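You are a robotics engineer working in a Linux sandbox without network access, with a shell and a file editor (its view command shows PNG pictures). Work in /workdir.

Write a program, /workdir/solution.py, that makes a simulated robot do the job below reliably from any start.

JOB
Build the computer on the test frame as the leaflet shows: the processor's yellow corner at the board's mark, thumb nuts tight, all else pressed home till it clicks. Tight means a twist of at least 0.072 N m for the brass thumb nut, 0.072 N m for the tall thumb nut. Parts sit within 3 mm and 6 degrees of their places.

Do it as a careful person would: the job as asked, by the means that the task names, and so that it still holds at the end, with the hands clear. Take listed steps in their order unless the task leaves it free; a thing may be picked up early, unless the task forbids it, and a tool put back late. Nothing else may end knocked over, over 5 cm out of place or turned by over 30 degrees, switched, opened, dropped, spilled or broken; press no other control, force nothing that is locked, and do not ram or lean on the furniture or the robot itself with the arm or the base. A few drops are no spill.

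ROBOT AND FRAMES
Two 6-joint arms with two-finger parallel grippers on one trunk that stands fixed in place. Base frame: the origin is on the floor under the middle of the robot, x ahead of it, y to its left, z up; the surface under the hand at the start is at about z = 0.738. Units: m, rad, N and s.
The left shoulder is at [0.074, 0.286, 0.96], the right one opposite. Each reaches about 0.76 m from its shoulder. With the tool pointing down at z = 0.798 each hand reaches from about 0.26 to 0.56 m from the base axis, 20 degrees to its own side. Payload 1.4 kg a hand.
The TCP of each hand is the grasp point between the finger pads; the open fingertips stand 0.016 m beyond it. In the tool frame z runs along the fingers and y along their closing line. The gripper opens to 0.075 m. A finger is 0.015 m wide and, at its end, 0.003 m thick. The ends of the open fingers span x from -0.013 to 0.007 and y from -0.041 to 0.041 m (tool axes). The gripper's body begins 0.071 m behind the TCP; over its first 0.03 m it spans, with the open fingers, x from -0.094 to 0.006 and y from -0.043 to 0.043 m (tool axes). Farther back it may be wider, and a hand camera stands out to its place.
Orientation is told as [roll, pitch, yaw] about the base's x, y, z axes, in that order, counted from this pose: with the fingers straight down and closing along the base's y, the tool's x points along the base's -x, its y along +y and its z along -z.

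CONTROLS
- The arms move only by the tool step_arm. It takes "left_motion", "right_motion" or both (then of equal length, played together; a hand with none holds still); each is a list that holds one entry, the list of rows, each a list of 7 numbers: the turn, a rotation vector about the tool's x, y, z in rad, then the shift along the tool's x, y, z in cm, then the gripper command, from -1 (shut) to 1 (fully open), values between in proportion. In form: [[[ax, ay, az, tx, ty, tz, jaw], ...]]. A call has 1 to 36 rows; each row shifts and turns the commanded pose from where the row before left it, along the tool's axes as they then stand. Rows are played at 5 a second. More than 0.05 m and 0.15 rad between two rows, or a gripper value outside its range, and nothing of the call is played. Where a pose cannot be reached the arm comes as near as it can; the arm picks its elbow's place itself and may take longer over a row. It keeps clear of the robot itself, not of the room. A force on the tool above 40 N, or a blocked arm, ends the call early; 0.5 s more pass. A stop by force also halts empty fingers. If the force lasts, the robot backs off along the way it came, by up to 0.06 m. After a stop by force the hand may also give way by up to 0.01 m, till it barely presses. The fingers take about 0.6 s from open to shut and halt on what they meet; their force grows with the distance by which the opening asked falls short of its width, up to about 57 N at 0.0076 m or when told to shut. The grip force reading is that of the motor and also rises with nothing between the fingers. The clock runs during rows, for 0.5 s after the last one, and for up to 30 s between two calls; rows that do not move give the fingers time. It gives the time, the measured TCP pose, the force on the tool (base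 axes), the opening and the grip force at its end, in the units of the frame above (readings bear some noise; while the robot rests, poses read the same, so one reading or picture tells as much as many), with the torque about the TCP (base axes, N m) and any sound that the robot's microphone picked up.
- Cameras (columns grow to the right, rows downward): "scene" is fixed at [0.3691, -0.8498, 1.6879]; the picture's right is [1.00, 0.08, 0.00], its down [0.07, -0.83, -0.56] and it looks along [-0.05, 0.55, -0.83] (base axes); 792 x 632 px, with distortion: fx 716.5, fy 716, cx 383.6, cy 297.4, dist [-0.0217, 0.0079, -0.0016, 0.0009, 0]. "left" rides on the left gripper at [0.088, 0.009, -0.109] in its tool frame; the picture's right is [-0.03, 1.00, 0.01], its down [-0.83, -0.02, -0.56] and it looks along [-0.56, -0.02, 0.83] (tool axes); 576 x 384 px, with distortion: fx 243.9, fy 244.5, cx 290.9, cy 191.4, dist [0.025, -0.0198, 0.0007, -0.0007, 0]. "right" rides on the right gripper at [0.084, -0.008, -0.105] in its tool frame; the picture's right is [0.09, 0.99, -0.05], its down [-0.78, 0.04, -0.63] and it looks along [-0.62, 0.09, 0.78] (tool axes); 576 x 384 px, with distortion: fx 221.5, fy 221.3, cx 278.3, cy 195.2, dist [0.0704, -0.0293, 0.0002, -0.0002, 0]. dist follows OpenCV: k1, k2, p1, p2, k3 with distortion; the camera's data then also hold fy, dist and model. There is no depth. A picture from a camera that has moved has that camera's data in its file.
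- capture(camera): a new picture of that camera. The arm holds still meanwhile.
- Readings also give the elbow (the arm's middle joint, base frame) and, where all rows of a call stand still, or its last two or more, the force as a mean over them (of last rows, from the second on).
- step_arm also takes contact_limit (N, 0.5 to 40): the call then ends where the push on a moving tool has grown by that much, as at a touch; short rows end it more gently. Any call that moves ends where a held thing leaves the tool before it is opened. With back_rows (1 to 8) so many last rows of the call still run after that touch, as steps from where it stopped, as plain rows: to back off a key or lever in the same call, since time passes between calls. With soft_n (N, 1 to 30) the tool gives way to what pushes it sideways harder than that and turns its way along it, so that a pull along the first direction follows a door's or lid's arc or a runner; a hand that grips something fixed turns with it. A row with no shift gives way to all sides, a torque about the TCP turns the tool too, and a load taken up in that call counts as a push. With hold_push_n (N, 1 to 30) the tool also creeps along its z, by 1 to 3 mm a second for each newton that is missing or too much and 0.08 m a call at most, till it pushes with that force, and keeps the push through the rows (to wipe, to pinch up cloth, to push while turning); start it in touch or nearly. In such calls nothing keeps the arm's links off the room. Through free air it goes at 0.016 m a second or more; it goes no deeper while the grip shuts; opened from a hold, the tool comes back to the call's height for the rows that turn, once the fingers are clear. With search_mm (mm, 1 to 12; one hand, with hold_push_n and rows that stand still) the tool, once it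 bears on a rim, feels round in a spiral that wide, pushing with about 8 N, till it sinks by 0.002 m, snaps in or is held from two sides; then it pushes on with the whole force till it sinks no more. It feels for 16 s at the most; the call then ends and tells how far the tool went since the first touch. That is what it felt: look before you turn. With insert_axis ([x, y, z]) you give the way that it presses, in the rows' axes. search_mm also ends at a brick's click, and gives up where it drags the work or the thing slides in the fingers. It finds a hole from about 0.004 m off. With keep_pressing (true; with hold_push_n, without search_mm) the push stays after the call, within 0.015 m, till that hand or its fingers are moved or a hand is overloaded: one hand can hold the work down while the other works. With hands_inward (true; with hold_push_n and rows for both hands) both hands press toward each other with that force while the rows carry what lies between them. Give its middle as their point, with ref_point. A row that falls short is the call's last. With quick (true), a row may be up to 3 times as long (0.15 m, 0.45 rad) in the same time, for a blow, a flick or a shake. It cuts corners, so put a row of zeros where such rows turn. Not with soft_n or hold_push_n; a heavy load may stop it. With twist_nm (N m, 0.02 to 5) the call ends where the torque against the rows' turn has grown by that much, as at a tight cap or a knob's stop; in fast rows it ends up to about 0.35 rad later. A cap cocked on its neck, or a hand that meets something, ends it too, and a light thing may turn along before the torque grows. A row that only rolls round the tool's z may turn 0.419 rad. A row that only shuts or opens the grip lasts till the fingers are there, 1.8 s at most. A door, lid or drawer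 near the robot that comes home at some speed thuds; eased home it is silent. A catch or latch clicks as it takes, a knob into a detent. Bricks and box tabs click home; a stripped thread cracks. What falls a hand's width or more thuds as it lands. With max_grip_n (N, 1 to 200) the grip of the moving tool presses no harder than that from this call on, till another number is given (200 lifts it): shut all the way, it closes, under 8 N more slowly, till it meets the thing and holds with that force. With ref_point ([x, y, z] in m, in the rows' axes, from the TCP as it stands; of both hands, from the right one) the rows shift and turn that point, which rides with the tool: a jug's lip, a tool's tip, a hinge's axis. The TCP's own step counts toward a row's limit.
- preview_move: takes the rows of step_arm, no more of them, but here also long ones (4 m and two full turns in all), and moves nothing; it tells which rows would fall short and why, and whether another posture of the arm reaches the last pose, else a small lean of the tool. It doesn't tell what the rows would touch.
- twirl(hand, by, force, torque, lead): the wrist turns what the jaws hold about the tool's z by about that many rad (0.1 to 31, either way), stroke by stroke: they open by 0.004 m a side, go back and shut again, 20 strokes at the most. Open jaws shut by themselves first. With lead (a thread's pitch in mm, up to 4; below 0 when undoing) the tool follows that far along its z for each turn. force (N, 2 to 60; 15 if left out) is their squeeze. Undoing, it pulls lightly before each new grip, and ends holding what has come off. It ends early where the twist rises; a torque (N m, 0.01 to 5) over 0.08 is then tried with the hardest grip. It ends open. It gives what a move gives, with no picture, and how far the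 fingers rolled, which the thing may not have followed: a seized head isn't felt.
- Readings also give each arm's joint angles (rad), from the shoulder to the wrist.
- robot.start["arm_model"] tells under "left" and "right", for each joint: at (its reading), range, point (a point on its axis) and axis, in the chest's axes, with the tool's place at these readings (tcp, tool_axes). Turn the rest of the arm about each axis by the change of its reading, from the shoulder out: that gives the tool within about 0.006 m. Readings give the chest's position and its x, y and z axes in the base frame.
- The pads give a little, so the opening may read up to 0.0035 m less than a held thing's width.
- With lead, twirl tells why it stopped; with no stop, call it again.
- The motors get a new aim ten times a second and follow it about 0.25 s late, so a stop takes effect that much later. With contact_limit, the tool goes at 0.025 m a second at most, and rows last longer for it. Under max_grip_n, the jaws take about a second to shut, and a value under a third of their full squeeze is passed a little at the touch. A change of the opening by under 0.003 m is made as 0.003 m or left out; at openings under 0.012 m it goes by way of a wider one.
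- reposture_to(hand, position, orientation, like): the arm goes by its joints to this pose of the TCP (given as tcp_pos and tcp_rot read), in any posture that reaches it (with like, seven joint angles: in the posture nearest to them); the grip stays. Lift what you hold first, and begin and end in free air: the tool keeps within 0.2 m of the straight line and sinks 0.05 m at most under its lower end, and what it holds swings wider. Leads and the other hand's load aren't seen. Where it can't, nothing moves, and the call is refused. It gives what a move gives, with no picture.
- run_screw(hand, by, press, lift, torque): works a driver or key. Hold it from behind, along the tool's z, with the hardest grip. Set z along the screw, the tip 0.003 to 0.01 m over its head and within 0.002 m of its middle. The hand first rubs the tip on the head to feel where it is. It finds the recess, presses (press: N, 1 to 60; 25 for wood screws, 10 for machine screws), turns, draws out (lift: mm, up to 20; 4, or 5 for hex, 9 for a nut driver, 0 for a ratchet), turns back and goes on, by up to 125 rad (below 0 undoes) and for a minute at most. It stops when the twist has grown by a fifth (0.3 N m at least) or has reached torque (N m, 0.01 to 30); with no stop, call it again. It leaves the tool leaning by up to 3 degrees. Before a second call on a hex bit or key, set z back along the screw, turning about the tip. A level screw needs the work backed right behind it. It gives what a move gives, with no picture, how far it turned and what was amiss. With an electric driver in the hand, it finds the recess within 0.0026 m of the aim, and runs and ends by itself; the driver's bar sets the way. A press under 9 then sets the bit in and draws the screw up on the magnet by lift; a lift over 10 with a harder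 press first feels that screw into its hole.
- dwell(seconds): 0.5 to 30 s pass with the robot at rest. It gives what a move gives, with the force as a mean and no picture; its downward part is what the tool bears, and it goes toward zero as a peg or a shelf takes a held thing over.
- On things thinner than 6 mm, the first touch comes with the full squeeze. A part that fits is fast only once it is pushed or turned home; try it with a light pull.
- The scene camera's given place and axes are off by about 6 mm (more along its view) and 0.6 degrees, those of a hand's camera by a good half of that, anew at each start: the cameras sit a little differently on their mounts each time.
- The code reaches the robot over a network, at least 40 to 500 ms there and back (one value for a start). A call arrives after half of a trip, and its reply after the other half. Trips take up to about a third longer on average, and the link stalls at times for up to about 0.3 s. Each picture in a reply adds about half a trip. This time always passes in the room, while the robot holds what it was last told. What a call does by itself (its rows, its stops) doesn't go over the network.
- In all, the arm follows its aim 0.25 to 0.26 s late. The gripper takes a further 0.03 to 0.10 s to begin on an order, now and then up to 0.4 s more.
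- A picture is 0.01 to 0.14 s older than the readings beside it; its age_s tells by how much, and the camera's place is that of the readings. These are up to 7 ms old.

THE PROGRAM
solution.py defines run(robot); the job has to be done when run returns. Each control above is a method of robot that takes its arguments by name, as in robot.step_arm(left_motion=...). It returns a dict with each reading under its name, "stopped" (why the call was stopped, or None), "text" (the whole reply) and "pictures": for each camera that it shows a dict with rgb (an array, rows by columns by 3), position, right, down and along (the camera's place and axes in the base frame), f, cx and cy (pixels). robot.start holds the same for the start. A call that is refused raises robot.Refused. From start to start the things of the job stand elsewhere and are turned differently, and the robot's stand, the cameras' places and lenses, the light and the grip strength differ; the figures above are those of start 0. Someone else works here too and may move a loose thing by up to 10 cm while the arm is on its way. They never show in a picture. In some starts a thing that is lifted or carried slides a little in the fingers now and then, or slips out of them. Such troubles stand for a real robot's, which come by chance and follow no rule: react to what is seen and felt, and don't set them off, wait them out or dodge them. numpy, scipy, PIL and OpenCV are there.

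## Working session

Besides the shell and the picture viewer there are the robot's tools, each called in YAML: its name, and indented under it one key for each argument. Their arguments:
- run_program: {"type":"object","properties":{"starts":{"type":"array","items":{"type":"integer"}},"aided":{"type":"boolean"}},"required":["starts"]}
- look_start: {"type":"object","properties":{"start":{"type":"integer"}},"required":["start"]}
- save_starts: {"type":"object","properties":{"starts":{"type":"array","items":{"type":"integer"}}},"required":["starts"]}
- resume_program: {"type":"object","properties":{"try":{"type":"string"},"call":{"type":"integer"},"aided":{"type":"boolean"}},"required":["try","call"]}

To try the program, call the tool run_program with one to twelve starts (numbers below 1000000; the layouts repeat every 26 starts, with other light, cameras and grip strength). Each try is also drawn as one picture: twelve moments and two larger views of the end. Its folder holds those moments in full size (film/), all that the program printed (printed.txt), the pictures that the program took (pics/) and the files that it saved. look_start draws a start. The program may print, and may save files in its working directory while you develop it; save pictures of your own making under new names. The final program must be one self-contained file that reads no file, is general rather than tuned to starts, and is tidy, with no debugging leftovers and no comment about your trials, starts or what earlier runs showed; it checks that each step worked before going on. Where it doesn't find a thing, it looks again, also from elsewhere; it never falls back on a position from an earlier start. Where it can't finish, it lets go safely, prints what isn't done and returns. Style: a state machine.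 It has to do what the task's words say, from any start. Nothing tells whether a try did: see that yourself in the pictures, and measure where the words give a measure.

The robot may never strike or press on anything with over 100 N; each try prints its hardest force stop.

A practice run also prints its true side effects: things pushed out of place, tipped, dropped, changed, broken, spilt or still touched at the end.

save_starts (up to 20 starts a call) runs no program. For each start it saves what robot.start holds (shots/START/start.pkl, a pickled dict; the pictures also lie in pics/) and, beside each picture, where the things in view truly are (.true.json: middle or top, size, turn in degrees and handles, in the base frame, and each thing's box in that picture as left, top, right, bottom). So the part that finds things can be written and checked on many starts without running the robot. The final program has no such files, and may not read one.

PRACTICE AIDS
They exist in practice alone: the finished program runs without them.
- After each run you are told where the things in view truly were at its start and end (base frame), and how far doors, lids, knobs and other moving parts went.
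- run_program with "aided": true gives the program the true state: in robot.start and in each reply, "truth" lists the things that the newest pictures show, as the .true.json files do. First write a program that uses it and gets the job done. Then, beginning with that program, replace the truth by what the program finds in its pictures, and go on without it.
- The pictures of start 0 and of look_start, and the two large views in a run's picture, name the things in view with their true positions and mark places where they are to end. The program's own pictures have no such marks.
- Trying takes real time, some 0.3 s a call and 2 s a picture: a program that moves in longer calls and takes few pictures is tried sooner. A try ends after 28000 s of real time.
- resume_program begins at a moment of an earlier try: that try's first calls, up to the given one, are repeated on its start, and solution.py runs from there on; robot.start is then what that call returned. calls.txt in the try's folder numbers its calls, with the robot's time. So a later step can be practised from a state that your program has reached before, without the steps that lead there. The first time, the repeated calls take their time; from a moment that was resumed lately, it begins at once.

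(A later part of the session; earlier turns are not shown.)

```bash
cd /workdir; sed -n 1,330p src/l_handling.py
```

```text
# ---------------------------------------------------------------------------------------------
# Taking, passing on and setting down
# ---------------------------------------------------------------------------------------------

FINGERTIP = np.array([(-6.5, 0, END), (6.5, 0, END)]) * MM


class Moved(Setback):
    """A part lies otherwise than the plan assumed."""


def inspect(world, arm, *things):
    """Refine the poses of things from one new picture. Tells whether the last of them was seen."""
    view = world.look(arm)
    return [world.track(view, thing) for thing in things][-1]


def landmarks(world, point, but):
    """The larger things that lie near a point."""
    near = [thing for thing in world.known([but]) if thing.parent is world.table and thing.kind is not CARRIER
            and thing.shape.radius > 0.025 and norm(thing.middle - point) < 0.16 + thing.shape.radius]
    return sorted(near, key=lambda thing: norm(thing.middle - point) - thing.shape.radius)[:3]


def observe(world, point, distance, earlier=(), steepness=0.85, thing=None):
    """Bring the camera of an empty hand to bear on a point, from another direction than the earlier ones."""
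    def preference(directions):
        return 4 * abs(directions[:, 2] + steepness) + sum(2 * np.exp(-norm(directions - old) ** 2 / 0.15) for old in earlier)

    options = [(*vantage(world, arm, point, distance, preference, thing), arm) for arm in world.arms if not world.held_by(arm)]
    _, T, arm = min(options, key=lambda option: option[0])
    if T is None:
        raise Setback("no place to look from")
    with arm.venturing(T):
        go(world, arm, T)
    return arm


def witnesses(world, thing):
    """Bring the other hand's camera to bear on a held part, across the view of the hand that holds it, if it can be done."""
    def preference(directions):
        return 3 * abs(directions[:, 2] + 0.5) + 4 * (directions @ own_view) ** 2

    point, other = thing.T[:3, 3], world.other(thing.parent)
    own_view = unit(point - thing.parent.camera().T[:3, 3])
    cost, T = vantage(world, other, point, 0.14 + 0.6 * thing.shape.radius, preference, thing)
    trace('witness', cost)  #DBG
    if cost > 7:
        return []
    try:
        travel(world, other, T)
    except Setback:
        withdraw(world, other)
        return []
    return [other]


def reassess(world, thing):
    """Find out anew, with both cameras, how a part sits in the fingers. Tells whether that worked."""
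    helpers = witnesses(world, thing)
    thing.pose.loosen((1 + 2 * len(helpers)) * thing.freedom())
    thing.looks = 0
    return all(inspect(world, eye, thing) is not False for eye in helpers) and inspect(world, thing.parent, thing)


def look_round(world, point, distance, count, earlier=()):
    """Pictures of a place from several new directions."""
    views = []
    for _ in range(count):
        directions = [unit(point - view.arm.camera().T[:3, 3]) for view in [*earlier, *views]]
        views.append(world.look(observe(world, point, distance, directions)))
        for thing in landmarks(world, point, None):
            world.track(views[-1], thing)
    return views


def glances(world, thing, distance, count, steepness=0.65):
    """Look at a thing from one direction after another. Yields whether it was seen."""
    directions = []
    for _ in range(count):
        arm = observe(world, thing.middle, distance, directions, steepness, thing)
        directions.append(unit(thing.middle - arm.camera().T[:3, 3]))
        yield inspect(world, arm, *thing.chain())


def shows(world, thing, distance):
    """Whether a thing is seen where it is believed to be."""
    return any(glances(world, thing, distance, 3, 0.85))


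def make_sure_of(world, thing):
    """Look at a thing until it is clear which way round it lies."""
    looks = glances(world, thing, 0.12 + thing.shape.radius, 3)
    seen = [next(looks) for _ in range(3) if thing.certainty < 100]
    if False in seen and True not in seen:
        raise Setback(f"the {thing.kind.name} is not where it was thought to be")


def level_roll(thing):
    """Give a round part that lies on its side axes of which one is level."""
    x, y, z = thing.T[2, :3]
    if len(thing.kind.turns) > 4 and abs(z) < 0.7 and not isinstance(thing.parent, Arm):
        thing.relabel(turn(2, np.arctan2(y, x)))


def holding(arm, thing):
    """Whether the jaws stand as they should on a part. The processor is held well enough by its narrower lid, too."""
    return -(7.7 if thing.kind is PROCESSOR else 4.5) * MM < arm.opening - thing.grasp.width * thing.world.size < 2.5 * MM


def close_on(world, arm, thing, grasp):
    """Shut the jaws, which square and centre the part between them."""
    arm.relax()
    arm.grip(0, thing.kind.squeeze)
    thing.grasp = grasp
    if not holding(arm, thing):
        arm.grip(0, thing.kind.squeeze)
    if not holding(arm, thing):
        raise Setback(f"the jaws stopped at {arm.opening / MM:.1f} mm on the {thing.kind.name}")
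    closing = arm.T[:3, 1]
    along = unit(np.cross(closing, UP if thing.parent is not world.other(arm) else arm.T[:3, 2]))
    jaws = pose(np.c_[along, closing, np.cross(along, closing)], apply(arm.T, grasp.bite[None])[0])
    thing.attach(arm, covariance=thing.play(jaws, (1.5, 0.7 + thing.wobble / 2, 3), (0.5, 2, 0.3)))
    thing.wobble = thing.kind.wobble
    arm.weight, arm.load_middle = thing.kind.weight, apply(thing.pose.T, thing.shape.middle[None])[0]
    square, thing.looks = thing.pose.placed() @ grasp.tool(world.size) @ shift(grasp.bite), 0
    world.belief.update(square.J[::2], -to_twist(square.T)[::2], np.diag(np.array([0.015, 0.015, 0.4 * MM]) ** -2))


def advance(world, arm, thing, aim, retreat):
    """Bring the open jaws round a part, looking on the way. retreat(T, distance) gives the line of approach."""
    for distance in (0.02, 0):
        hand = aim()
        if arm.room(hand) < 0.012:
            raise Moved(f"the {thing.kind.name} is out of this grasp's reach")
        arm.line(retreat(hand, distance), 0.008)
        arm.settle(retreat(hand, distance), 1.2, 2.5, 3)
        inspect(world, arm, *thing.chain())
        if astray(hand, aim()) > 0.5:
            arm.line(retreat(hand, STAND_OFF), 0.008)
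            raise Moved(f"the {thing.kind.name} lies otherwise than was thought")
    arm.settle(arm.unswung(aim(), aim()[:3, 3]), 1, 0.7, 4)


def check_hold(world, arm, thing):
    if not holding(arm, thing) or inspect(world, arm, thing) is False:
        raise Setback(f"the {thing.kind.name} does not sit in the fingers as it should")


def seize(world, thing, leg):
    """Take hold of a part where it lies. For a thin one the fingertips go right down to the table."""
    def aim():
        return raised(thing.T, -plunge) @ leg.turned @ leg.grasp.tool(world.size) @ leg.misfit

    def roomy(opening):
        return beside.gap(np.array([planned, backed_off(planned, 0.02)]), hand_balls(arm, opening)).min() > 0.003

    plunge = min(0.7 + 0.5 * sum(thing.failures.values()), 1.5) * MM * (thing.kind is PROCESSOR)
    arm, planned, least = leg.arm, aim(), gape(world, leg.grasp, norm(to_twist(leg.misfit)[:3]))
    beside = Clutter(-np.inf, Clutter.around(world).groups, world.chart)
    arm.jaws = next(filter(roomy, np.minimum(least + np.array([0.008, 0.004]), FULL_OPENING)), least)
    go(world, arm, backed_off(planned, 0.045))
    if inspect(world, arm, *landmarks(world, thing.middle, thing), thing) is False:
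        raise Setback(f"the {thing.kind.name} is not where it was")
    level_roll(thing)
    change = to_twist(inverse(planned) @ aim())
    if norm(change[:3]) > 0.12 or norm(change[3:]) > 0.008:
        raise Moved(f"the {thing.kind.name} lies otherwise than was thought")
    advance(world, arm, thing, aim, backed_off)
    if apply(aim(), FINGERTIP)[:, 2].min() < world.level + 0.5 * MM:
        bear_down(arm, aim(), aim()[:3, 3], 2)
    tool = leg.grasp.tool(world.size)
    thing.relabel(leg.turned @ tool @ leg.misfit @ inverse(tool))
    close_on(world, arm, thing, leg.grasp)
    inspect(world, arm, thing)


def work_loose(world, thing, holder):
    """Rock a held part out of its slot, and see that its holder does not come up with it."""
    def slot_height():
        view, eye = world.look(arm), arm.camera().T
        fit = max((search(view, holder.shape, inverse(eye) @ T, holder.freedom() + spread(0.7, 1.5), world.bodies(view, [holder]))
                   for T in (holder.T, thing.T @ inverse(slot))), key=lambda fit: fit.quality)
        trace('loose', fit.quality * 100, (eye @ fit.pose @ slot - start)[2, 3] * 1e3, (thing.T - start)[2, 3] * 1e3)  #DBG
        return (eye @ fit.pose @ slot if fit.quality > 0.4 else start)[2, 3]

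    arm, start, steps = thing.parent, thing.T, np.arange(1, 25)
    slot = inverse(holder.T) @ start
    at_rest = slot_height()
    for swing in (3, 5, 7):
        rocking = shift(np.outer(steps, 0.5 * MM * UP)) @ start @ turn(0, swing * DEG * np.sin(steps * np.pi / 3))
        arm.follow(arm.nearest(rocking @ inverse(thing.pose.T)), free=False)
        if slot_height() - at_rest < 0.003 + 0.35 * (thing.T - start)[2, 3]:
            return
        arm.line(start @ inverse(thing.pose.T), 0.002, free=False)
    let_go(world, thing, holder)
    raise Setback(f"the {thing.kind.name} sticks in the {holder.kind.name}")


def take(world, thing, leg):
    """Pick a part up."""
    arm, holder = leg.arm, thing.parent
    seize(world, thing, leg)
    if holder in world.of_kind(TRAY):
        work_loose(world, thing, holder)
    arm.line(lifted(arm, arm.T, arm.T[2, 3] + 0.03), 0.006)
    check_hold(world, arm, thing)
    trace('held', (apply(inverse(thing.pose.T), leg.grasp.bite[None])[0] - leg.grasp.point * world.size) @ thing.T[:3, :3].T * 1e3, 'c%.0f' % thing.certainty)  #DBG


def let_go(world, thing, support):
    """Open the jaws and draw the hand back."""
    arm = thing.parent
    arm.relax()
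    thing.attach(support, covariance=thing.play(shift(thing.middle), *((1.5, 1) if support is world.table else (2.5, (1, 1, 3)))))
    if support is world.table and angle_from_up(thing.T[:3, 2]) < 0.2:
        lying = thing.pose.placed()
        world.belief.update(lying.J[:2], np.array([-lying.T[2, 1], lying.T[2, 0]]), np.eye(2) / (thing.kind.wobble * DEG) ** 2)
    arm.grip(gape(world, thing.grasp))
    arm.follow([*straight(arm.T, backed_off(arm.T, 0.012), 0.005), backed_off(arm.T, 0.024), backed_off(arm.T)])


def slide(world, thing, leg):
    """Slide a thing along the table, with all that it carries."""
    arm = leg.arm
    seize(world, thing, leg)
    arm.weight, thing.home = 0.0, thing.T if thing.home is None else thing.home
    try:
        for pull in (2, 3.5, 5):
            arm.haul(leg.station @ inverse(thing.pose.T), unit((leg.station - thing.T)[:3, 3]) * pull * thing.kind.weight - UP)
            if norm((leg.station - thing.T)[:2, 3]) < 0.005:
                break
    except Setback:
        thing.attach(world.table)
        raise
    let_go(world, thing, world.table)
    thing.pose.loosen(thing.freedom())
    if not inspect(world, arm, thing):
        raise Setback(f"the {thing.kind.name} did not slide as it should")


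def drag(world, thing, leg):
    """Draw a part along the table with the shut fingertips."""
    arm, middle, move = leg.arm, thing.middle, (leg.station - thing.T)[:3, 3]
    arm.jaws = 0.001
    go(world, arm, raised(leg.touch, 0.025))
    if inspect(world, arm, *landmarks(world, middle, thing), thing) is False:
        raise Setback(f"the {thing.kind.name} is not where it was")
    hand = arm.nearest(shift(thing.middle - middle) @ leg.touch)
    arm.line(raised(hand, 0.007), 0.006)
    arm.settle(raised(hand, 0.007), 2, 3, 3)
    arm.line(hand, 0.002, free=False)
    bear_down(arm, hand, apply(hand, END * MM * UP[None])[0], 4)
    trace('down', (arm.T - hand)[:3, 3] * 1e3, arm.reply[arm.hand + "_force"])  #DBG
    arm.haul(shift(move) @ raised(hand, (arm.T - hand)[2, 3]), (2 + thing.kind.weight) * (unit(move) - 2 * UP))
    trace('drawn', (arm.T - hand)[:3, 3] * 1e3, arm.reply[arm.hand + "_force"])  #DBG
    arm.relax()
    thing.lose()
    thing.hint = shift(0.7 * move) @ thing.hint
    arm.line(raised(arm.T, 0.03), 0.008)


def withdraw(world, arm):
    """After a mishap: note if a part has been dropped, and back off from all that is close."""
    thing = world.held_by(arm)
    arm.grip(arm.jaws, arm.squeeze)
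    if thing and arm.opening < 0.5 * MM:
        thing.lose()
    if not world.held_by(arm) and not arm.jaws and arm.opening > 0.5 * MM:
        arm.grip(arm.opening + 0.01)
    clutter, balls = Clutter.around(world, arm), load_balls(world, arm)
    if clutter.gap(arm.T, balls) < 0.02:
        ways = [] if world.held_by(arm) else [arm.T, backed_off(arm.T), arm.T @ shift((0, 0, -0.05))]
        ways += list(shift(0.04 * yaws(8)[:, :3, 0]) @ arm.T) if arm.T[2, 3] > world.level + 0.11 else []
        ways = np.array([*ways, lifted(arm, arm.T, arm.T[2, 3] + 0.035)])
        barred = (arm.room(ways) < 0) + sum(norm(arm.angles(ways) - q) < 0.03 for q in arm.balked)
        if not barred.all():
            way = ways[np.argmax(clutter.gap(ways, balls, 0.05) - barred)]
            with arm.venturing(way):
                arm.line(way, 0.008, free=False)
    if arm.stopped:
        arm.resync()


def discard(world, thing):
    """Lay a part on a free bit of table, as flat as may be, however it sits in the fingers."""
    arm, spots = thing.parent, free_spots(world, thing)
    hands = np.array([*turn(1, np.pi - np.array([0, 0.35, 0.7])), *thing.kind.rests @ inverse(thing.pose.T)])
    hands = (yaws(12)[:, None] @ hands).reshape(-1, 4, 4)
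    balls, middles = load_balls(world, arm), apply(hands @ thing.pose.T, thing.shape.middle[None])[:, 0]
    heights = middles[:, 2] - (apply(hands, balls[:, :3])[..., 2] - balls[:, 3]).min(1)
    hands = (shift(spots)[:, None] @ shift(np.outer(heights - 0.008, UP) - middles) @ hands).reshape(-1, 4, 4)
    costs = 300 * np.tile(heights, len(spots)) + norm(arm.angles(hands) - arm.q)
    usable = np.flatnonzero(np.minimum(arm.room(hands), arm.room(raised(hands, 0.04))) > 0.05)
    usable = usable[Clutter.around(world, but=[thing]).gap(raised(hands[usable], 0.01), balls) > 0.008]
    if not len(usable):
        raise Setback(f"no room to lay the {thing.kind.name} down")
    hand = hands[usable[costs[usable].argmin()]]
    go(world, arm, raised(hand, 0.04))
    arm.line(hand, 0.005, free=False)
    thing.lose()
    arm.grip(arm.opening + 0.015)
    arm.line(backed_off(hand, 0.05), 0.008)


def carry(world, thing, T):
    """Bring a held part to a pose."""
    arm, hand = thing.parent, T @ inverse(thing.pose.T)
    if arm.room(hand) < 0.008:
        raise Moved(f"the {thing.kind.name} cannot be brought there as it sits in the fingers")
    go(world, arm, hand)


def set_down(world, thing, station):
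    arm = thing.parent
    carry(world, thing, raised(station, 0.022))
    inspect(world, arm, *landmarks(world, thing.middle, thing), thing)
    hand = station @ inverse(thing.pose.T)
    arm.line(raised(hand, 0.005), 0.008)
    arm.settle(raised(hand, 0.005), 1.5, 3, 2)
    arm.line(raised(hand, -0.001), 0.002, free=False)
    push(thing, station, 2.5)
    let_go(world, thing, world.table)
    if not inspect(world, arm, thing):
        raise Setback(f"the {thing.kind.name} did not stay where it was set down")


def hand_over(world, thing, leg):
```

```bash
cd /workdir; sed -n 331,640p src/l_handling.py
```

```text
    """Pass a part to the other hand."""
    def aim():
        return thing.T @ leg.taker.tool(world.size)

    def retreat(T, distance):
        return T @ shift((0, 0, -distance))

    giver, taker = leg.arm, world.other(leg.arm)
    carry(world, thing, leg.meeting)
    check_hold(world, giver, thing)
    taker.jaws = gape(world, leg.taker) + 0.004
    travel(world, taker, retreat(aim(), ARMS_LENGTH))
    if not inspect(world, taker, thing):
        raise Setback(f"the {taker.hand} hand does not see the {thing.kind.name}")
    taker.line(retreat(aim(), 0.04))
    inspect(world, taker, thing)
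    advance(world, taker, thing, aim, retreat)
    close_on(world, taker, thing, leg.taker)
    giver.grip(gape(world, leg.grasp) + 0.004)
    giver.follow([*straight(giver.T, retreat(giver.T, 0.02), 0.007), retreat(giver.T, 0.04), retreat(giver.T, ARMS_LENGTH)])
    check_hold(world, taker, thing)
    inspect(world, giver, thing)


# ---------------------------------------------------------------------------------------------
# Fitting, pressing and tightening
# ---------------------------------------------------------------------------------------------

PECKS = np.array([turn(2, 2.4 * k)[:3, 0] * 0.45 * MM * max(k - 5, 0) ** 0.5 * bool(k % 5) for k in range(28)])
TIGHT, LEAST_TURNS, MOST_TURNS = 0.11, 7, 11


class Seat:
    """Where a part belongs, on another thing."""

    def __init__(self, world, kind, base, place):
        self.world, self.kind, self.base, self.place = world, kind, world.of_kind(base)[0], place
        self.part, self.way, self.done, self.setbacks = None, UPRIGHT, False, 0
        self.presses, self.wound, self.tight = 0, 0.0, False

    def placed(self):
        return self.base.placed() @ self.world.sized(self.place) @ self.way

    @property
    def T(self):
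        return self.placed().T

    def marks(self):
        """The things by which the seat is located. The first carries the others."""
        return list(dict.fromkeys(self.base.chain() + self.world.of_kind(FRAME)))


def bear_down(arm, hand, point, force):
    """With the hand straight above or below a pose, push down at a point until it sinks no more."""
    for _ in range(5):
        height = arm.T[2, 3]
        arm.exert(raised(hand, height - hand[2, 3]), -force * UP, point)
        if arm.T[2, 3] > height - 0.4 * MM:
            return


def push(thing, T, force):
    bear_down(thing.parent, T @ inverse(thing.pose.T), T[:3, 3], force)


def peck(arm, hand, point):
    """Lift the hand a little, bring it down at a pose, and push lightly."""
    if arm.T[2, 3] < hand[2, 3] - 0.002:
        arm.line(raised(arm.T, hand[2, 3] + 0.003 - arm.T[2, 3]), 0.003, free=False)
    hand = arm.unswung(hand, point)
    way = [*arm.nodded(arm.T, [max(hand[2, 3] + 0.004 - arm.T[2, 3], 0)]), *arm.nodded(hand, np.array([5, 5, 3, 1, -0.5, -2]) * MM)]
    arm.exert(way[-1], -1.5 * UP, point, way)
    bear_down(arm, hand, point, 4)


def overhang(thing):
    """How far the fingertips reach below a held part."""
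    return -apply(inverse(thing.pose.T), FINGERTIP)[:, 2].min()


def insert(world, thing, seat):
    """Guide a held part into its seat, feeling round for it if it lands on the rim, and press it home.

    A long part that its hand's camera sees end on is first held up for the other hand to look at, and feels round
    with its far end, which the fingers hide."""
    def aim(height, offset=0.0, swing=0.0):
        return shift(offset + height * UP) @ seat.T @ turn(2, swing) @ inverse(thing.pose.T)

    def sight():
        for eye in [*helpers, arm]:
            if eye is not arm:
                eye.unforeseen.loosen(np.eye(6) * 0.006 ** 2)
            view = world.look(eye)
            *shown, seen = [world.track(view, one) for one in [*seat.marks(), thing]]
            logged(world, eye, [*seat.marks(), thing])  #DBG
            if eye is not arm and not seen:
                helpers.clear()
        if False in shown and True not in shown:
            raise Setback(f"the {seat.marks()[0].kind.name} does not show where it was")
        if not holding(arm, thing) or arm.room(np.array([aim(0), aim(mouth + 0.003)])).min() < 0.008:
            raise Setback(f"the {thing.kind.name} has slid too far in the fingers")
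        return (thing.T - seat.T)[:3, 3]

    arm, mouth, drift = thing.parent, thing.kind.mouth * world.size, np.zeros(3)
    helpers, hover = [], mouth + 0.005 + 0.02 * thing.shape.radius
    if thing.kind is MEMORY and thing.grasp.lean > 0.3:
        go(world, arm, lifted(arm, aim(0), aim(0.07)[2, 3]))
        helpers += witnesses(world, thing)
        thing.pose.loosen(0.2 * len(helpers) * thing.freedom())
        thing.looks = 0
        sight()
        helpers.clear()
    carry(world, thing, raised(seat.T, mouth + 0.016))
    sight()
    arm.line(aim(hover), 0.002)
    arm.settle(aim(hover), 3, 4, 3)
    sight()
    away = unit((seat.T - arm.camera().T)[:3, 3] * (1, 1, 0))
    for count, spot in enumerate(PECKS + 0.8 * np.outer(PECKS @ away, away)):
        swing = np.cross(away, spot)[2] / thing.shape.radius * (thing.kind is MEMORY)
        peck(arm, aim(mouth, spot + drift, swing), seat.T[:3, 3])
        helpers += witnesses(world, thing) if count == 2 else []
        miss = sight()
        trace('peck', *spot[:2] * 1e3, to_twist(inverse(seat.T) @ thing.T) * 1e3)  #DBG
        if thing.kind is MEMORY and miss[2] > mouth + 1.5 * MM:
            push(thing, thing.T, 10)
            miss = sight()
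        if count and miss[2] < -5 * MM and not clicked(arm):
            raise Setback(f"the {thing.kind.name} cannot be where it seems to be")
        entered = miss[2] < mouth - 1.2 * MM and norm(miss[:2]) < 2.5 * MM
        if thing.kind.clicks and (entered or count % 3 == 2 and norm(miss[:2]) < 0.8 * MM) and norm(thing.grasp.point[:2]) < 0.03:
            seat.part = thing  # if the arm is stopped now, the part is left where it is
            arm.grip(0)
            if press(arm, arm.T, seat.T[:3, 3]) or entered and not thing.kind.handed:
                return
            seat.part = None
            miss = sight()
        if clicked(arm) or (miss[2] < max(mouth - 2.5 * MM, 1.3 * MM) and norm(miss[:2]) < 2.5 * MM):
            return
        if (miss[2] < overhang(thing) + 1 * MM or thing.kind is PROCESSOR and count > 2) and norm(miss[:2]) < 0.75 * MM:
            return
        if norm((miss - spot)[:2]) > 3.5 * MM:
            arm.line(raised(arm.T, 0.01), 0.004, free=False)
            arm.settle(aim(hover), 2, 4, 3)
        drift = np.clip(drift + 0.4 * (spot - miss) * (1, 1, 0), -2 * MM, 2 * MM)
    raise Setback(f"the {thing.kind.name} does not go into its seat")


def clicked(arm):
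    return "snap" in arm.heard or "click" in arm.heard


def press(arm, hand, point):
    """With the hand about a pose, press down on a point, harder and harder. Tells whether it clicked."""
    start = arm.T[2, 3]
    for force in np.unique(np.minimum((9, 15, 20, 24, 27, 30, 33), arm.strength(hand, point))):
        if clicked(arm) or norm(arm.reply[arm.hand + "_force"]) > 35 or arm.T[2, 3] < min(start, hand[2, 3]) - 0.005:
            break
        bear_down(arm, hand, point, force)
        trace('press', force, (arm.T - hand)[:3, 3] * 1e3, arm.reply[arm.hand + "_force"])  #DBG
    bear_down(arm, hand, point, 2)
    return clicked(arm)


def rub(arm, hand, T):
    """Work a part at T off any guide on which it has caught, with the fingertips going to and fro on it."""
    bear_down(arm, hand, T[:3, 3], 4)
    hand = raised(hand, (arm.T - hand)[2, 3])
    for axis, (place, pull) in itertools.product((0, 1, 0), ((3, 2), (-3, -2), (0, 1))):
        arm.haul(shift(place * MM * T[:3, axis]) @ hand, pull * T[:3, axis] - 4 * UP)
        trace('rub', (arm.T - hand)[:3, 3] @ T[:3, :3] * 1e3)  #DBG
    arm.relax()


def press_home(world, thing, seat):
    """Press on the middle of a part that stands in the mouth of its seat, with the fingertips or with the jaws shut on
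    it. Returns the arm that did it."""
    def aim():
        return thing.T @ leg.turned @ leg.grasp.tool(world.size)

    grips = Grips(world, thing, thing.kind.presses)
    costs, ways = grips.at(thing.T)
    for a, g in np.argwhere(np.isfinite(costs) & thing.kind.clicks):
        costs[a, g] += 0.4 * max(30 - world.arms[a].strength(thing.T @ ways[a, g] @ grips.tools[g], thing.middle), 0)
    if not np.isfinite(costs.min()):
        raise Setback(f"no fingertip reaches the top of the {thing.kind.name}")
    a, g = np.unravel_index(costs.argmin(), costs.shape)
    arm, leg = world.arms[a], Leg(world.arms[a], grips.grasps[g], ways[a, g])
    trace('presser', 'LR'[a], leg.grasp.lean / DEG, leg.grasp.width * 1e3, costs.min())  #DBG
    arm.jaws = 0.001
    thing.failures[arm.hand, leg.grasp] += 1
    if leg.grasp.width:
        seize(world, thing, leg)
        arm.grip(0)
        if not press(arm, arm.T, thing.middle):
            upright = min(seat.T @ thing.kind.turns, key=lambda T: astray(thing.T, T))
            rub(arm, arm.nearest(upright @ inverse(thing.pose.T)), upright)
            press(arm, arm.T, thing.middle)
        let_go(world, thing, seat.base)
        return arm
    go(world, arm, raised(aim(), 0.022))
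    inspect(world, arm, *thing.chain())
    arm.line(raised(aim(), 0.003), 0.006)
    arm.settle(raised(aim(), 0.003), 0.7, 1.5)
    arm.line(raised(aim(), -0.002), 0.0015, free=False)
    if thing.kind is PROCESSOR:
        rub(arm, aim(), thing.T)
    else:
        press(arm, aim(), apply(aim(), leg.grasp.bite[None])[0])
    arm.line(raised(aim(), 0.022), 0.008)
    return arm


def sits(world, thing, seat, arm, height):
    """Whether a part is seen within some height over its seat: from where a hand is, or else from elsewhere."""
    directions = []
    for attempt in range(3):
        arm = observe(world, thing.middle, 0.16, directions, 0.65, thing) if attempt else arm
        directions.append(unit(thing.middle - arm.camera().T[:3, 3]))
        seen = inspect(world, arm, *seat.marks(), thing)
        miss = min(to_twist(inverse(seat.T) @ thing.T @ thing.kind.turns), key=norm)
        trace('sits', miss * 1e3)  #DBG
        skew = norm(miss[:2 if thing.kind in NUTS else 3])
        if seen and norm(miss[3:5]) < 2.5 * MM and miss[5] < height and skew < 0.025 + max(MM, height - 2 * MM) / thing.shape.radius:
            return True
    return False


def stroke_for(world, nut, seat):
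    """The arm and grasp that can turn a nut farthest at a time, and the angles that the stroke goes through."""
    grips, angles = Grips(world, nut), np.arange(360, -360, -10) * DEG
    hands = (raised(seat.T, 0.001) @ turn(2, angles[:36]))[:, None] @ grips.tools
    costs = np.tile(grips.by_clearance(hands, grips.by_reach(hands), grips.clutter), (2, 1, 1))
    best, best_merit = None, 0
    for a, g in np.argwhere(np.isfinite(costs).sum(0) > 8):
        arm, grasp = world.arms[a], grips.grasps[g]
        jumps = abs(np.diff(arm.angles(np.tile(hands[:, g], (2, 1, 1))), axis=0, prepend=0)).max(1)
        good = (costs[:, a, g] < grasp.cost + grasp.lean ** 2 + 1.4) & (jumps < 0.35)
        for run in np.split(np.arange(72), np.flatnonzero(~good)):
            run = run[1:][:21]
            merit = (len(run) - 2) / (1 + costs[run, a, g].mean() + 3 * max(abs(grasp.lean) - 0.35, 0)) if len(run) > 4 else 0
            if merit > best_merit:
                best, best_merit = (arm, grasp, angles[run]), merit
    return best


def twist_borne(arm, leads):
    """The twist about the upright that best explains how much more the commands lead the joints."""
    J = adjoint(pose(arm.T[:3, :3], -0.01 * arm.T[:3, 2])) @ jacobian(arm.hand, arm.q)
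    likely = np.diag([0.1, 0.1, 1, 5, 5, 5]) ** 2
    return -(likely @ J @ np.linalg.solve(J.T @ likely @ J + np.diag(0.5 * arm.band(arm.q) * STIFFNESS) ** 2, leads * STIFFNESS))[2]


def tighten(world, nut, seat, arm, grasp, angles):
    """Run a nut down its stud, stroke by stroke, until the pads slip on it. Tells whether it bears enough twist."""
    def hand(angle):
        return raised(seat.T, (1.5 if arm.jaws else -0.5) * MM) @ turn(2, angle) @ grasp.tool(world.size)

    def sweep(start, end):
        arm.follow(hand(np.linspace(start, end, int(abs(end - start) / 0.23) + 2)), free=False, quick=True)

    def leads(opening):
        """Mean lead of the commands in small steps over one facet of the nut's head."""
        readings = []
        arm.grip(opening)
        for step in (9, 18, 27, 36):
            arm.follow([hand(trial - step * DEG)], free=False)
            readings.append(arm.lead())
        arm.grip(wide)
        sweep(trial - 36 * DEG, trial)
        return np.mean(readings, 0)

    first, last, trial, twist = angles[0], angles[-1], angles.mean() + 18 * DEG, 0.0
    arm.jaws = wide = gape(world, grasp)
    go(world, arm, backed_off(hand(first)))
    inspect(world, arm, *seat.marks(), nut)
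    advance(world, arm, seat.base, lambda: hand(first), backed_off)
    nut.attach(seat.base, seat.placed() @ shift(UP * MM), spread(1, (0.5, 0.5, 1.5)))
    strokes = 0 if seat.wound and not seat.tight else 1
    while True:
        for _ in range(strokes):
            arm.grip(0)
            if arm.opening < 0.006:
                raise Setback(f"the jaws missed the {nut.kind.name}")
            seat.wound += (first - last) / (2 * np.pi)
            sweep(first, last)
            arm.grip(wide)
            sweep(last, first)
        if seat.wound > LEAST_TURNS or not strokes:
            sweep(first, trial)
            idle = leads(wide)
            twist = twist_borne(arm, leads(0) - idle)
            trace('twist %.1f %.3f' % (seat.wound, twist))  #DBG
            if twist > TIGHT or seat.wound > MOST_TURNS:
                break
            sweep(trial, first)
        inspect(world, arm, *seat.marks())
        arm.settle(hand(first), 1.5, 1.5, 2)
        strokes = round(4.5 / (first - last))
    arm.line(backed_off(arm.T), 0.008)
    return twist > TIGHT
```

```bash
cd /workdir; cat tools/sub.py; cat tools/st.sh; cat tools/mk.sh; cat dev/run.py; cat dev/core.py; grep -n "deck" src/*.py | grep -v c_parts
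```

```text
def sub(f,a,b,n=1):
    f=f if '/' in f else __import__('glob').glob(f'/workdir/src/{f}_*.py')[0]
    s=open(f).read(); assert a in s,(f,a); open(f,'w').write(s.replace(a,b,n))
#!/bin/bash
# stub without nuts that ends after seat $1
cat > /workdir/solution.py <<E
import sys; sys.path[:0]=['/workdir/dev']
from run import *
def run(robot): drive(robot,plan_hook([k for k in [0,5,6,7,10,11,12,13,14,15] if k<=$1]))
E
#!/bin/bash
python /workdir/dev/mock.py $1 t 2>&1 | grep "slide \|drag \|Trace\|Error\|:\|END\|stroke . [4-9][0-9]" | cut -c1-110 | tr -s ' ' | uniq -c | tr -s ' ' | sed 's/^ 1 //' | head -14 | tr '\n' '|' | sed "s/^/$1: /"; echo; rm -rf /tmp/mock$1
"""runs the state machine with logs, overlays and checkpoints"""
import sys; sys.path[:0]=['/workdir/dev','/workdir/tools']
from h import *
import glob,json
class Proxy:
    def __init__(s,r,n=0): s.r=r; s.n=n; s.start=r.start; s.Refused=r.Refused; s.clock=r.start['clock']; s.truth=[]; s.peak=0
    def __getattr__(s,k):
        def f(**kw):
            s.n+=1; rep=getattr(s.r,k)(**kw); s.clock=rep.get('clock',s.clock)
            if k=='capture': s.truth=rep.get('truth',[]); print(s.n,json.dumps([[t['name'],t['centre'],t.get('yaw'),t.get('tilt')] for t in s.truth]),file=open('truth.txt','a'))
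            else:
                x=[l[:200] for l in rep['text'].split('\n') if l and not l.startswith(('left_','right_','clock','chest','left joints','right joints','stops so far'))]
                if x: print('   !!',s.n,x)
            return rep
        return f
def trace(*a): print('  ',*[x.round(1) if isinstance(x,np.ndarray) else '%.1f'%x if isinstance(x,float) else x for x in a],flush=True)
core.trace=trace; P=None
real_look,real_track=World.look,World.track
def look(w,arm):
    v=real_look(w,arm); v.n=P.n; return v
def track(w,v,t,*a,**k):
    r=real_track(w,v,t,*a,**k)
    v.log=getattr(v,'log',[])+[f'{t.kind.name[:5]}'+(' -' if r is None else f'{"" if r else " NO"} q{w.last[0].quality*100:.0f} s{w.last[1]:.0f}')]; w.view=v; return r
real_inspect=core.inspect
def logged(w,arm,things):
    v=w.view; print(f'     #{v.n}',arm.hand[0],'; '.join(v.log),flush=True)
    cv2.imwrite(f'o{v.n:03d}.jpg',draw(w,v,[t for t in things if t.found]))
def inspect(w,arm,*things):
    r=real_inspect(w,arm,*things); logged(w,arm,things); return r
core.logged=logged
World.look,World.track,core.inspect=look,track,inspect
real_take=Arm.take
def take_(a,rep):
    real_take(a,rep)
    if hasattr(a,'command') and P: c=joints_for(a.hand,a.command)[0]; i=lambda v:' '.join('%d'%x for x in (v*1e3).round()); print(P.n,a.hand[0],'q',i(a.q),'| lag',i(c-a.q),'| bias',i(a.bias),'| op %.1f F'%(a.opening*1e3),*rep[a.hand+'_force'],file=open('moves.txt','a'))
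Arm.take=take_
class Pk(pickle.Pickler):
    def persistent_id(s,o):
        if isinstance(o,Kind): return ('k',o.name)
        if isinstance(o,Grasp): return next(('g',k.name,(k.grasps+k.presses).index(o)) for k in KIT if o in k.grasps+k.presses)
        if isinstance(o,Proxy): return ('r',)
        if isinstance(o,(View,Fit)): return ('n',)
class Un(pickle.Unpickler):
    def find_class(s,m,n): return Setback if n=='Refused' else super().find_class(m,n)
    def persistent_load(s,p):
        if p[0]=='r': return P
        if p[0]=='n': return None
        k=next(k for k in KIT if k.name==p[1]); return k if p[0]=='k' else (k.grasps+k.presses)[p[2]]
DEFAULTS=dict(wobble=.5,calls=0,synced=-99,balked=[],seated=False,hint=None,stopped=False,home=None,wound=0,weight=0.,load_middle=np.zeros(3))
def restore(path):
    b,s=Un(open(path,'rb')).load()
    for a in b.world.arms:
        if hasattr(a,'wood'): a.woods=[a.wood]*10
    for t in b.world.things: t.evidence=np.r_[t.evidence,np.full(len(t.kind.lookalikes)-len(t.evidence),t.evidence.min())]
    return b,s
def drive(robot,hook=None,verbose=True):
    global P
    P=Proxy(robot); t0=time.time()
    if type(robot).__name__=='Mock' and hasattr(robot,'ck_'):
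        b,state=restore(robot.ck_); robot.w=b.world
        for a in b.world.arms: robot.T[a.hand]=a.command
        for o in b.world.things+b.world.arms+b.seats+[b]:
            for k,v in DEFAULTS.items(): o.__dict__.setdefault(k,v)
    elif robot.start['clock']>1:
        c=robot.start['clock']; q=robot.start['left_joint angles']+robot.start['right_joint angles']; best=None
        for f in glob.glob('/workdir/runs/*/ck.txt'):
            for l in open(f):
                n,ck,*qq=map(float,l.split()); d=abs(np.array(qq)-q).max()*100+abs(ck-c)*.02
                if best is None or d<best[0]: best=d,f.replace('ck.txt',f'ck{int(n)}.pkl'),int(n)
        print('resume',best); b,state=restore(best[1]); P.n=best[2]
        for o in b.world.things+b.world.arms+b.seats+[b]:
            for k,v in DEFAULTS.items(): o.__dict__.setdefault(k,v)
    else: b,state=Builder(P),State.SURVEY
    b.mishaps=(Setback,P.Refused)
    try:
        while state is not State.DONE:
            for a in b.world.arms: a.reply={k:v for k,v in a.reply.items() if k!='pictures'}
            if not os.path.exists(f'ck{P.n}.pkl') and (robot.start['clock']<=1 or P.n>best[2]):
                Pk(open(f'ck{P.n}.pkl','wb')).dump((b,state))
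                print(P.n,P.clock,*np.concatenate([np.insert(a.q*JOINT_SIGNS[a.hand]+JOINT_ZEROS,2,0) for a in b.world.arms]).round(4),file=open('ck.txt','a'))
            if hook: state=hook(b,state) or state
            if state is State.DONE: break
            print(f'@{P.n} t{P.clock:.0f} real{time.time()-t0:.0f} {state.name}',b.thing.kind.name if b.thing and state is not State.CHOOSE else '',getattr(b.thing,'note','') if state is State.TAKE else '',flush=True)
            was=state; state=b.step(state)
            if was is State.FIND and b.thing.parent: print('   found',(b.thing.middle*1e3).round(),'up',b.thing.T[2,:3].round(1),'w%.2f c%.0f'%(b.thing.weight,b.thing.certainty))
            if was is State.SURVEY: print('   scale %.3f'%b.world.size,'missing',[t.kind.name for t in b.world.things if not t.parent])
    except Exception: traceback.print_exc(file=sys.stdout)
    print(f'END @{P.n} t{P.clock:.0f} real{time.time()-t0:.0f}','\n'*2500)
def layout_of(robot):
    from truth import truth
    c=lambda T:np.array([t['centre'][:2] for t in T if t['name']=='test frame']).ravel()
    return min(range(26),key=lambda n:abs(c(truth(n))-c(robot.start['truth'])).sum())
def plan_hook(only=None,stop=(),loose=(),limit=7):
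    """only: numbers of the seats to do; loose: seats whose nuts are not tightened"""
    def hook(b,state):
        if state is State.SURVEY and only is not None:
            for k,s in enumerate(b.seats[:max(only)]): s.done|=k not in only
        if only is not None and b.seats[max(only)].done and max(only)<15: return State.DONE
        if state is State.TIGHTEN and b.seats.index(b.seat) in loose: b.seat.tight=True; b.seat.wound=12; return State.CHECK
        if state in stop or b.seat.setbacks>=limit and state is not State.RECOVER: return State.DONE
    return hook
import glob as _g
for _f in sorted(_g.glob('/workdir/src/[a-z]_*.py')):
    exec(compile(open(_f).read(),_f,'exec'))
np.set_printoptions(precision=4,suppress=True,linewidth=170)
```

```bash
cd /workdir; cat src/i_motion.py
```

```text
# ---------------------------------------------------------------------------------------------
# Keeping clear of things, travelling, and choosing from where to look
# ---------------------------------------------------------------------------------------------

TRUNK_BLOCKS = np.array([[(-0.1, -0.455, 0.795), (0.186, 0.455, 0.854)], [(-0.1, -0.08, 0.77), (0.18, 0.08, 1.3)],
                         *[(place - (0.06, 0.06, 0.1), place + (0.06, 0.06, 0.04)) for place in SHOULDER.values()]])
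FINGER_ROWS = [(14.7, -5.8, 5.3, 1.3, 1.3), (11, -7.5, 5.3, 1.5, 1.5), (5, -10.6, 5.2, 1.9, 1.9), (-1, -15.3, 5, 2.4, 2.4),
               (-8, -20.6, 4.4, 3.3, 3), (-16, -28.5, 3.8, 4.6, 3.8), (-26, -41, 2, 7.8, 5.7), (-39, -57, 0, 12, 8)]
HAND_BLOCKS = np.array([[[-50, -42, -43], [8, 42, 16]], [[-98, -48, -210], [8, 48, -43]], [[8, -25, -140], [110, 25, -92]]]) * MM


def hand_balls(arm, opening):
    """Middles and radii of balls that cover a hand, in the tool's axes."""
    balls = [(x, side * (opening / MM / 2 + y), z, radius) for z, x0, x1, y, radius in FINGER_ROWS
             for x in np.linspace(x0, x1, 5) for side in (-1, 1)]
    balls += [(x, y, z, 15) for x in (-84, -58, -33, -8) for y in (-32, 0, 32) for z in (-60, -88) if y or z < -70]
    balls += [(-44, 0, z, 40) for z in (-120, -155, -190)]
    camera = arm.mount.T[:3, 3] / MM + (6, 0, -8)
    balls += [(*camera, 20), (*(camera - (30, 0, 5)), 12), (*(camera - (60, 0, 10)), 12)]
    return np.array(balls) * MM


def forearm(arm, T):
    """The pose of an arm's forearm when its hand is at T, and a block that covers it."""
    return arm.footing().T @ link_poses(arm.hand, arm.angles(T))[2], np.array([[[-0.07, -0.08, -0.05], [0.32, 0.08, 0.13]]])


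def part_balls(shape):
    """Points all over the underside and the top of a part's bounding box."""
    counts = np.ceil((shape.high - shape.low) / 0.02).astype(int) + 1
    axes = [np.linspace(*span) for span in zip(shape.low, shape.high, counts)]
    return np.array([(*point, 0) for point in itertools.product(*axes)])


class Clutter:
    """The table, what else its chart shows, and sets of blocks, each set with its pose."""

    def __init__(self, level, groups, chart=None):
        self.level, self.groups, self.chart = level, groups, chart

    @classmethod
    def around(cls, world, arm=None, but=()):
        """All that is in the way of an arm; given none, the other hand is left out."""
        groups = [(np.eye(4), TRUNK_BLOCKS)]
        groups += [(thing.T, thing.shape.blocks) for thing in world.known(but) if thing.parent is not arm]
        if arm:
            other = world.other(arm)
            groups += [(other.T, HAND_BLOCKS + [[-0.02], [0.02]]), forearm(other, other.T)]
        return cls(world.level, groups, world.chart)

    def gap(self, poses, balls, enough=0.03):
        """For each pose, the least distance of balls that ride on it from the clutter."""
        middles = apply(poses, balls[:, :3])
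        radii = np.broadcast_to(balls[:, 3], middles.shape[:-1])
        gaps = np.minimum(middles[..., 2] - self.level - radii, enough)
        if self.chart:
            gaps = np.minimum(gaps, self.chart.to_strange[self.chart.cells(middles)] - radii)
        for T, blocks in self.groups:
            local = (middles - T[:3, 3]) @ T[:3, :3]
            near = np.maximum(blocks[:, 0].min(0) - local, local - blocks[:, 1].max(0)).max(-1) - radii < gaps
            points, least = local[near], np.inf
            for low, high in blocks if len(points) else ():
                outside = np.maximum(low - points, points - high)
                least = np.minimum(least, norm(np.maximum(outside, 0)) + np.minimum(outside.max(-1), 0))
            gaps[near] = np.minimum(gaps[near], least - radii[near])
        return gaps.min(-1)


def load_balls(world, arm):
    balls, held = hand_balls(arm, arm.opening), world.held_by(arm)
    if held:
        points = part_balls(held.shape)
        balls = np.vstack([balls, np.c_[apply(held.pose.T, points[:, :3]), points[:, 3]]])
    return balls


def inward(arm, T):
    return unit((SHOULDER[arm.hand] - T[..., :3, 3]) * (1, 1, 0))


def remoteness(T):
    """How far pose(s) lie from the nearer shoulder, seen from above."""
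    return np.min([norm(T[..., :2, 3] - place[:2]) for place in SHOULDER.values()], 0)


def lifted(arm, T, height):
    """T raised to a height, and drawn toward the shoulder as far as the arm's reach makes necessary."""
    rise = max(height - T[2, 3], 0)
    for share, back in itertools.product((1, 0.6, 0.3), (0, 0.02, 0.04, 0.07, -0.03)):
        above = shift(share * rise * UP + back * inward(arm, T)) @ T
        if abs(back) <= 0.6 * share * rise and arm.room(above) > 0.015:
            return above
    return arm.nearest(raised(T, rise))


def travel(world, arm, goal):
    """Take the hand to a pose by the lowest way that is clear. An idle hand's command creeps, and is renewed first."""
    if world.other(arm).calls > arm.synced + 40:
        arm.synced = world.other(arm).calls
        arm.resync()
    clutter, balls, start = Clutter.around(world, arm), load_balls(world, arm), arm.T
    ends = clutter.gap(np.array([start, goal]), balls)
    best, best_spare, best_gap, bulge = None, -np.inf, -np.inf, np.clip(2 - abs(np.linspace(-2, 2, 25)), 0, 1)[:, None]
    for tuck, height in itertools.product((0, 0.07, -0.07, 0.14), world.level + np.array([0, 0.1, 0.14, 0.19, 0.25, 0.32])):
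        up, over = lifted(arm, start, height), lifted(arm, goal, height)
        across = arm.pose_at(np.linspace(arm.angles(up), arm.angles(over), 25))
        across = arm.nearest(shift(tuck * bulge * inward(arm, across)) @ across)
        length = norm(np.diff(apply(across, balls[:, :3]), axis=0)).sum(0).max()
        gap = clutter.gap(across, balls).min()
        spare = gap - min(0.025, ends.min() - 0.004 + 0.1 * length)
        if spare > best_spare + 0.001:
            best, best_spare, best_gap = [up, *across[3:-1:3], over] if tuck else [up, over], spare, gap
        if spare >= 0:
            break
    if best_gap < min(0.003, ends.min() - 0.012):
        raise Setback(f"no clear way for the {arm.hand} hand")
    *way, over = best
    eased = arm.pose_at(arm.angles(over) + np.clip(arm.angles(way[-1]) - arm.angles(over), -0.03, 0.03))
    arm.follow([*straight(start, way[0], 0.025), *way, eased, *straight(over, goal, 0.025), goal])


def park(world, arm):
    """Take a hand out of the way, to its own side."""
    outward = np.sign(SHOULDER[arm.hand][1])
    rest = shift(SHOULDER[arm.hand]) @ turn(2, outward) @ shift((0.22, 0, 0.03)) @ DOWN
    if norm(arm.T[:3, 3] - rest[:3, 3]) > 0.03:
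        travel(world, arm, rest)


def make_way(world, arm, goal):
    """Park the other hand if it is anywhere near this one's way to a pose."""
    other = world.other(arm)
    way = arm.pose_at(np.linspace(arm.angles(arm.T), arm.angles(goal), 8))[:, :2, 3]
    reaching = np.linspace(SHOULDER[other.hand], other.T[:3, 3], 8)[:, :2]
    if norm(way[:, None] - reaching).min() < 0.27:
        park(world, other)


def go(world, arm, goal):
    make_way(world, arm, goal)
    travel(world, arm, goal)


def hidden(world, thing, eyes):
    """For each of some places, the share of a thing's corners that other things or the hand that holds it hide."""
    bodies = [(one.shape, one.T) for one in world.known([thing]) if norm(one.middle - thing.middle) < 0.1 + one.shape.radius]
    bodies.append((SHOULDER_BAR, np.eye(4)))
    if isinstance(thing.parent, Arm):
        bodies.append((Shape(finger_solids(thing.parent.opening) + palm_solids(thing.parent.opening)), thing.parent.T))
    corners = apply(raised(thing.T, 0.002), np.array(list(itertools.product(*zip(thing.shape.low, thing.shape.high)))))
    return np.array([np.mean(np.max([shape.cast(apply(inverse(T), eye[None])[0], (corners - eye) @ T[:3, :3])[0]
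                                     for shape, T in bodies], 0) > 1.02) for eye in eyes])


def vantage(world, arm, point, distance, preference, thing=None):
    """The cost of the best pose from which a hand's camera has a point, or a thing there, in view; and that pose.

    preference gives the cost of each direction of view."""
    leans = turn(1, -np.arange(-30, 61, 15) * DEG)[:, None] @ turn(0, np.array([0, -0.4, 0.4]))
    hands = (yaws(24)[:, None] @ leans.reshape(-1, 4, 4) @ DOWN).reshape(-1, 4, 4)
    cameras = hands @ arm.mount.T
    directions = cameras[:, :3, :3] @ unit(np.array([0, -0.33, 1]))
    stretches = np.array([1, 1.2, 1.45, 1.75, 2.1])[:, None]
    poses = shift(point - cameras[:, :3, 3] - distance * stretches[..., None] * directions) @ hands
    angles = arm.angles(poses)
    way = abs(angles - arm.q) @ np.array([0.3, 0.1, 0.1, 0.1, 0.3, 0.1]) + sum(3 * np.exp(-3 * norm(angles - q) ** 2) for q in arm.balked)
    costs = np.where(arm.room(poses) > 0.1, preference(directions) + 2 * (stretches - 1) + way, np.inf).ravel()
    poses, order = poses.reshape(-1, 4, 4), np.argsort(costs)[:np.isfinite(costs).sum()]
    clutter, balls = Clutter.around(world, arm if thing and thing.parent is world.other(arm) else None), load_balls(world, arm)
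    clear = (k for batch in np.array_split(order, len(order) // 50 + 1) for k in batch[clutter.gap(poses[batch], balls) > 0.022])
    clear = list(itertools.islice(clear, 150 if thing else 1))
    if not clear:
        return np.inf, None
    costs = costs[clear] + (4 * hidden(world, thing, (poses[clear] @ arm.mount.T)[:, :3, 3]) if thing else 0)
    return costs.min(), poses[clear[costs.argmin()]]
```

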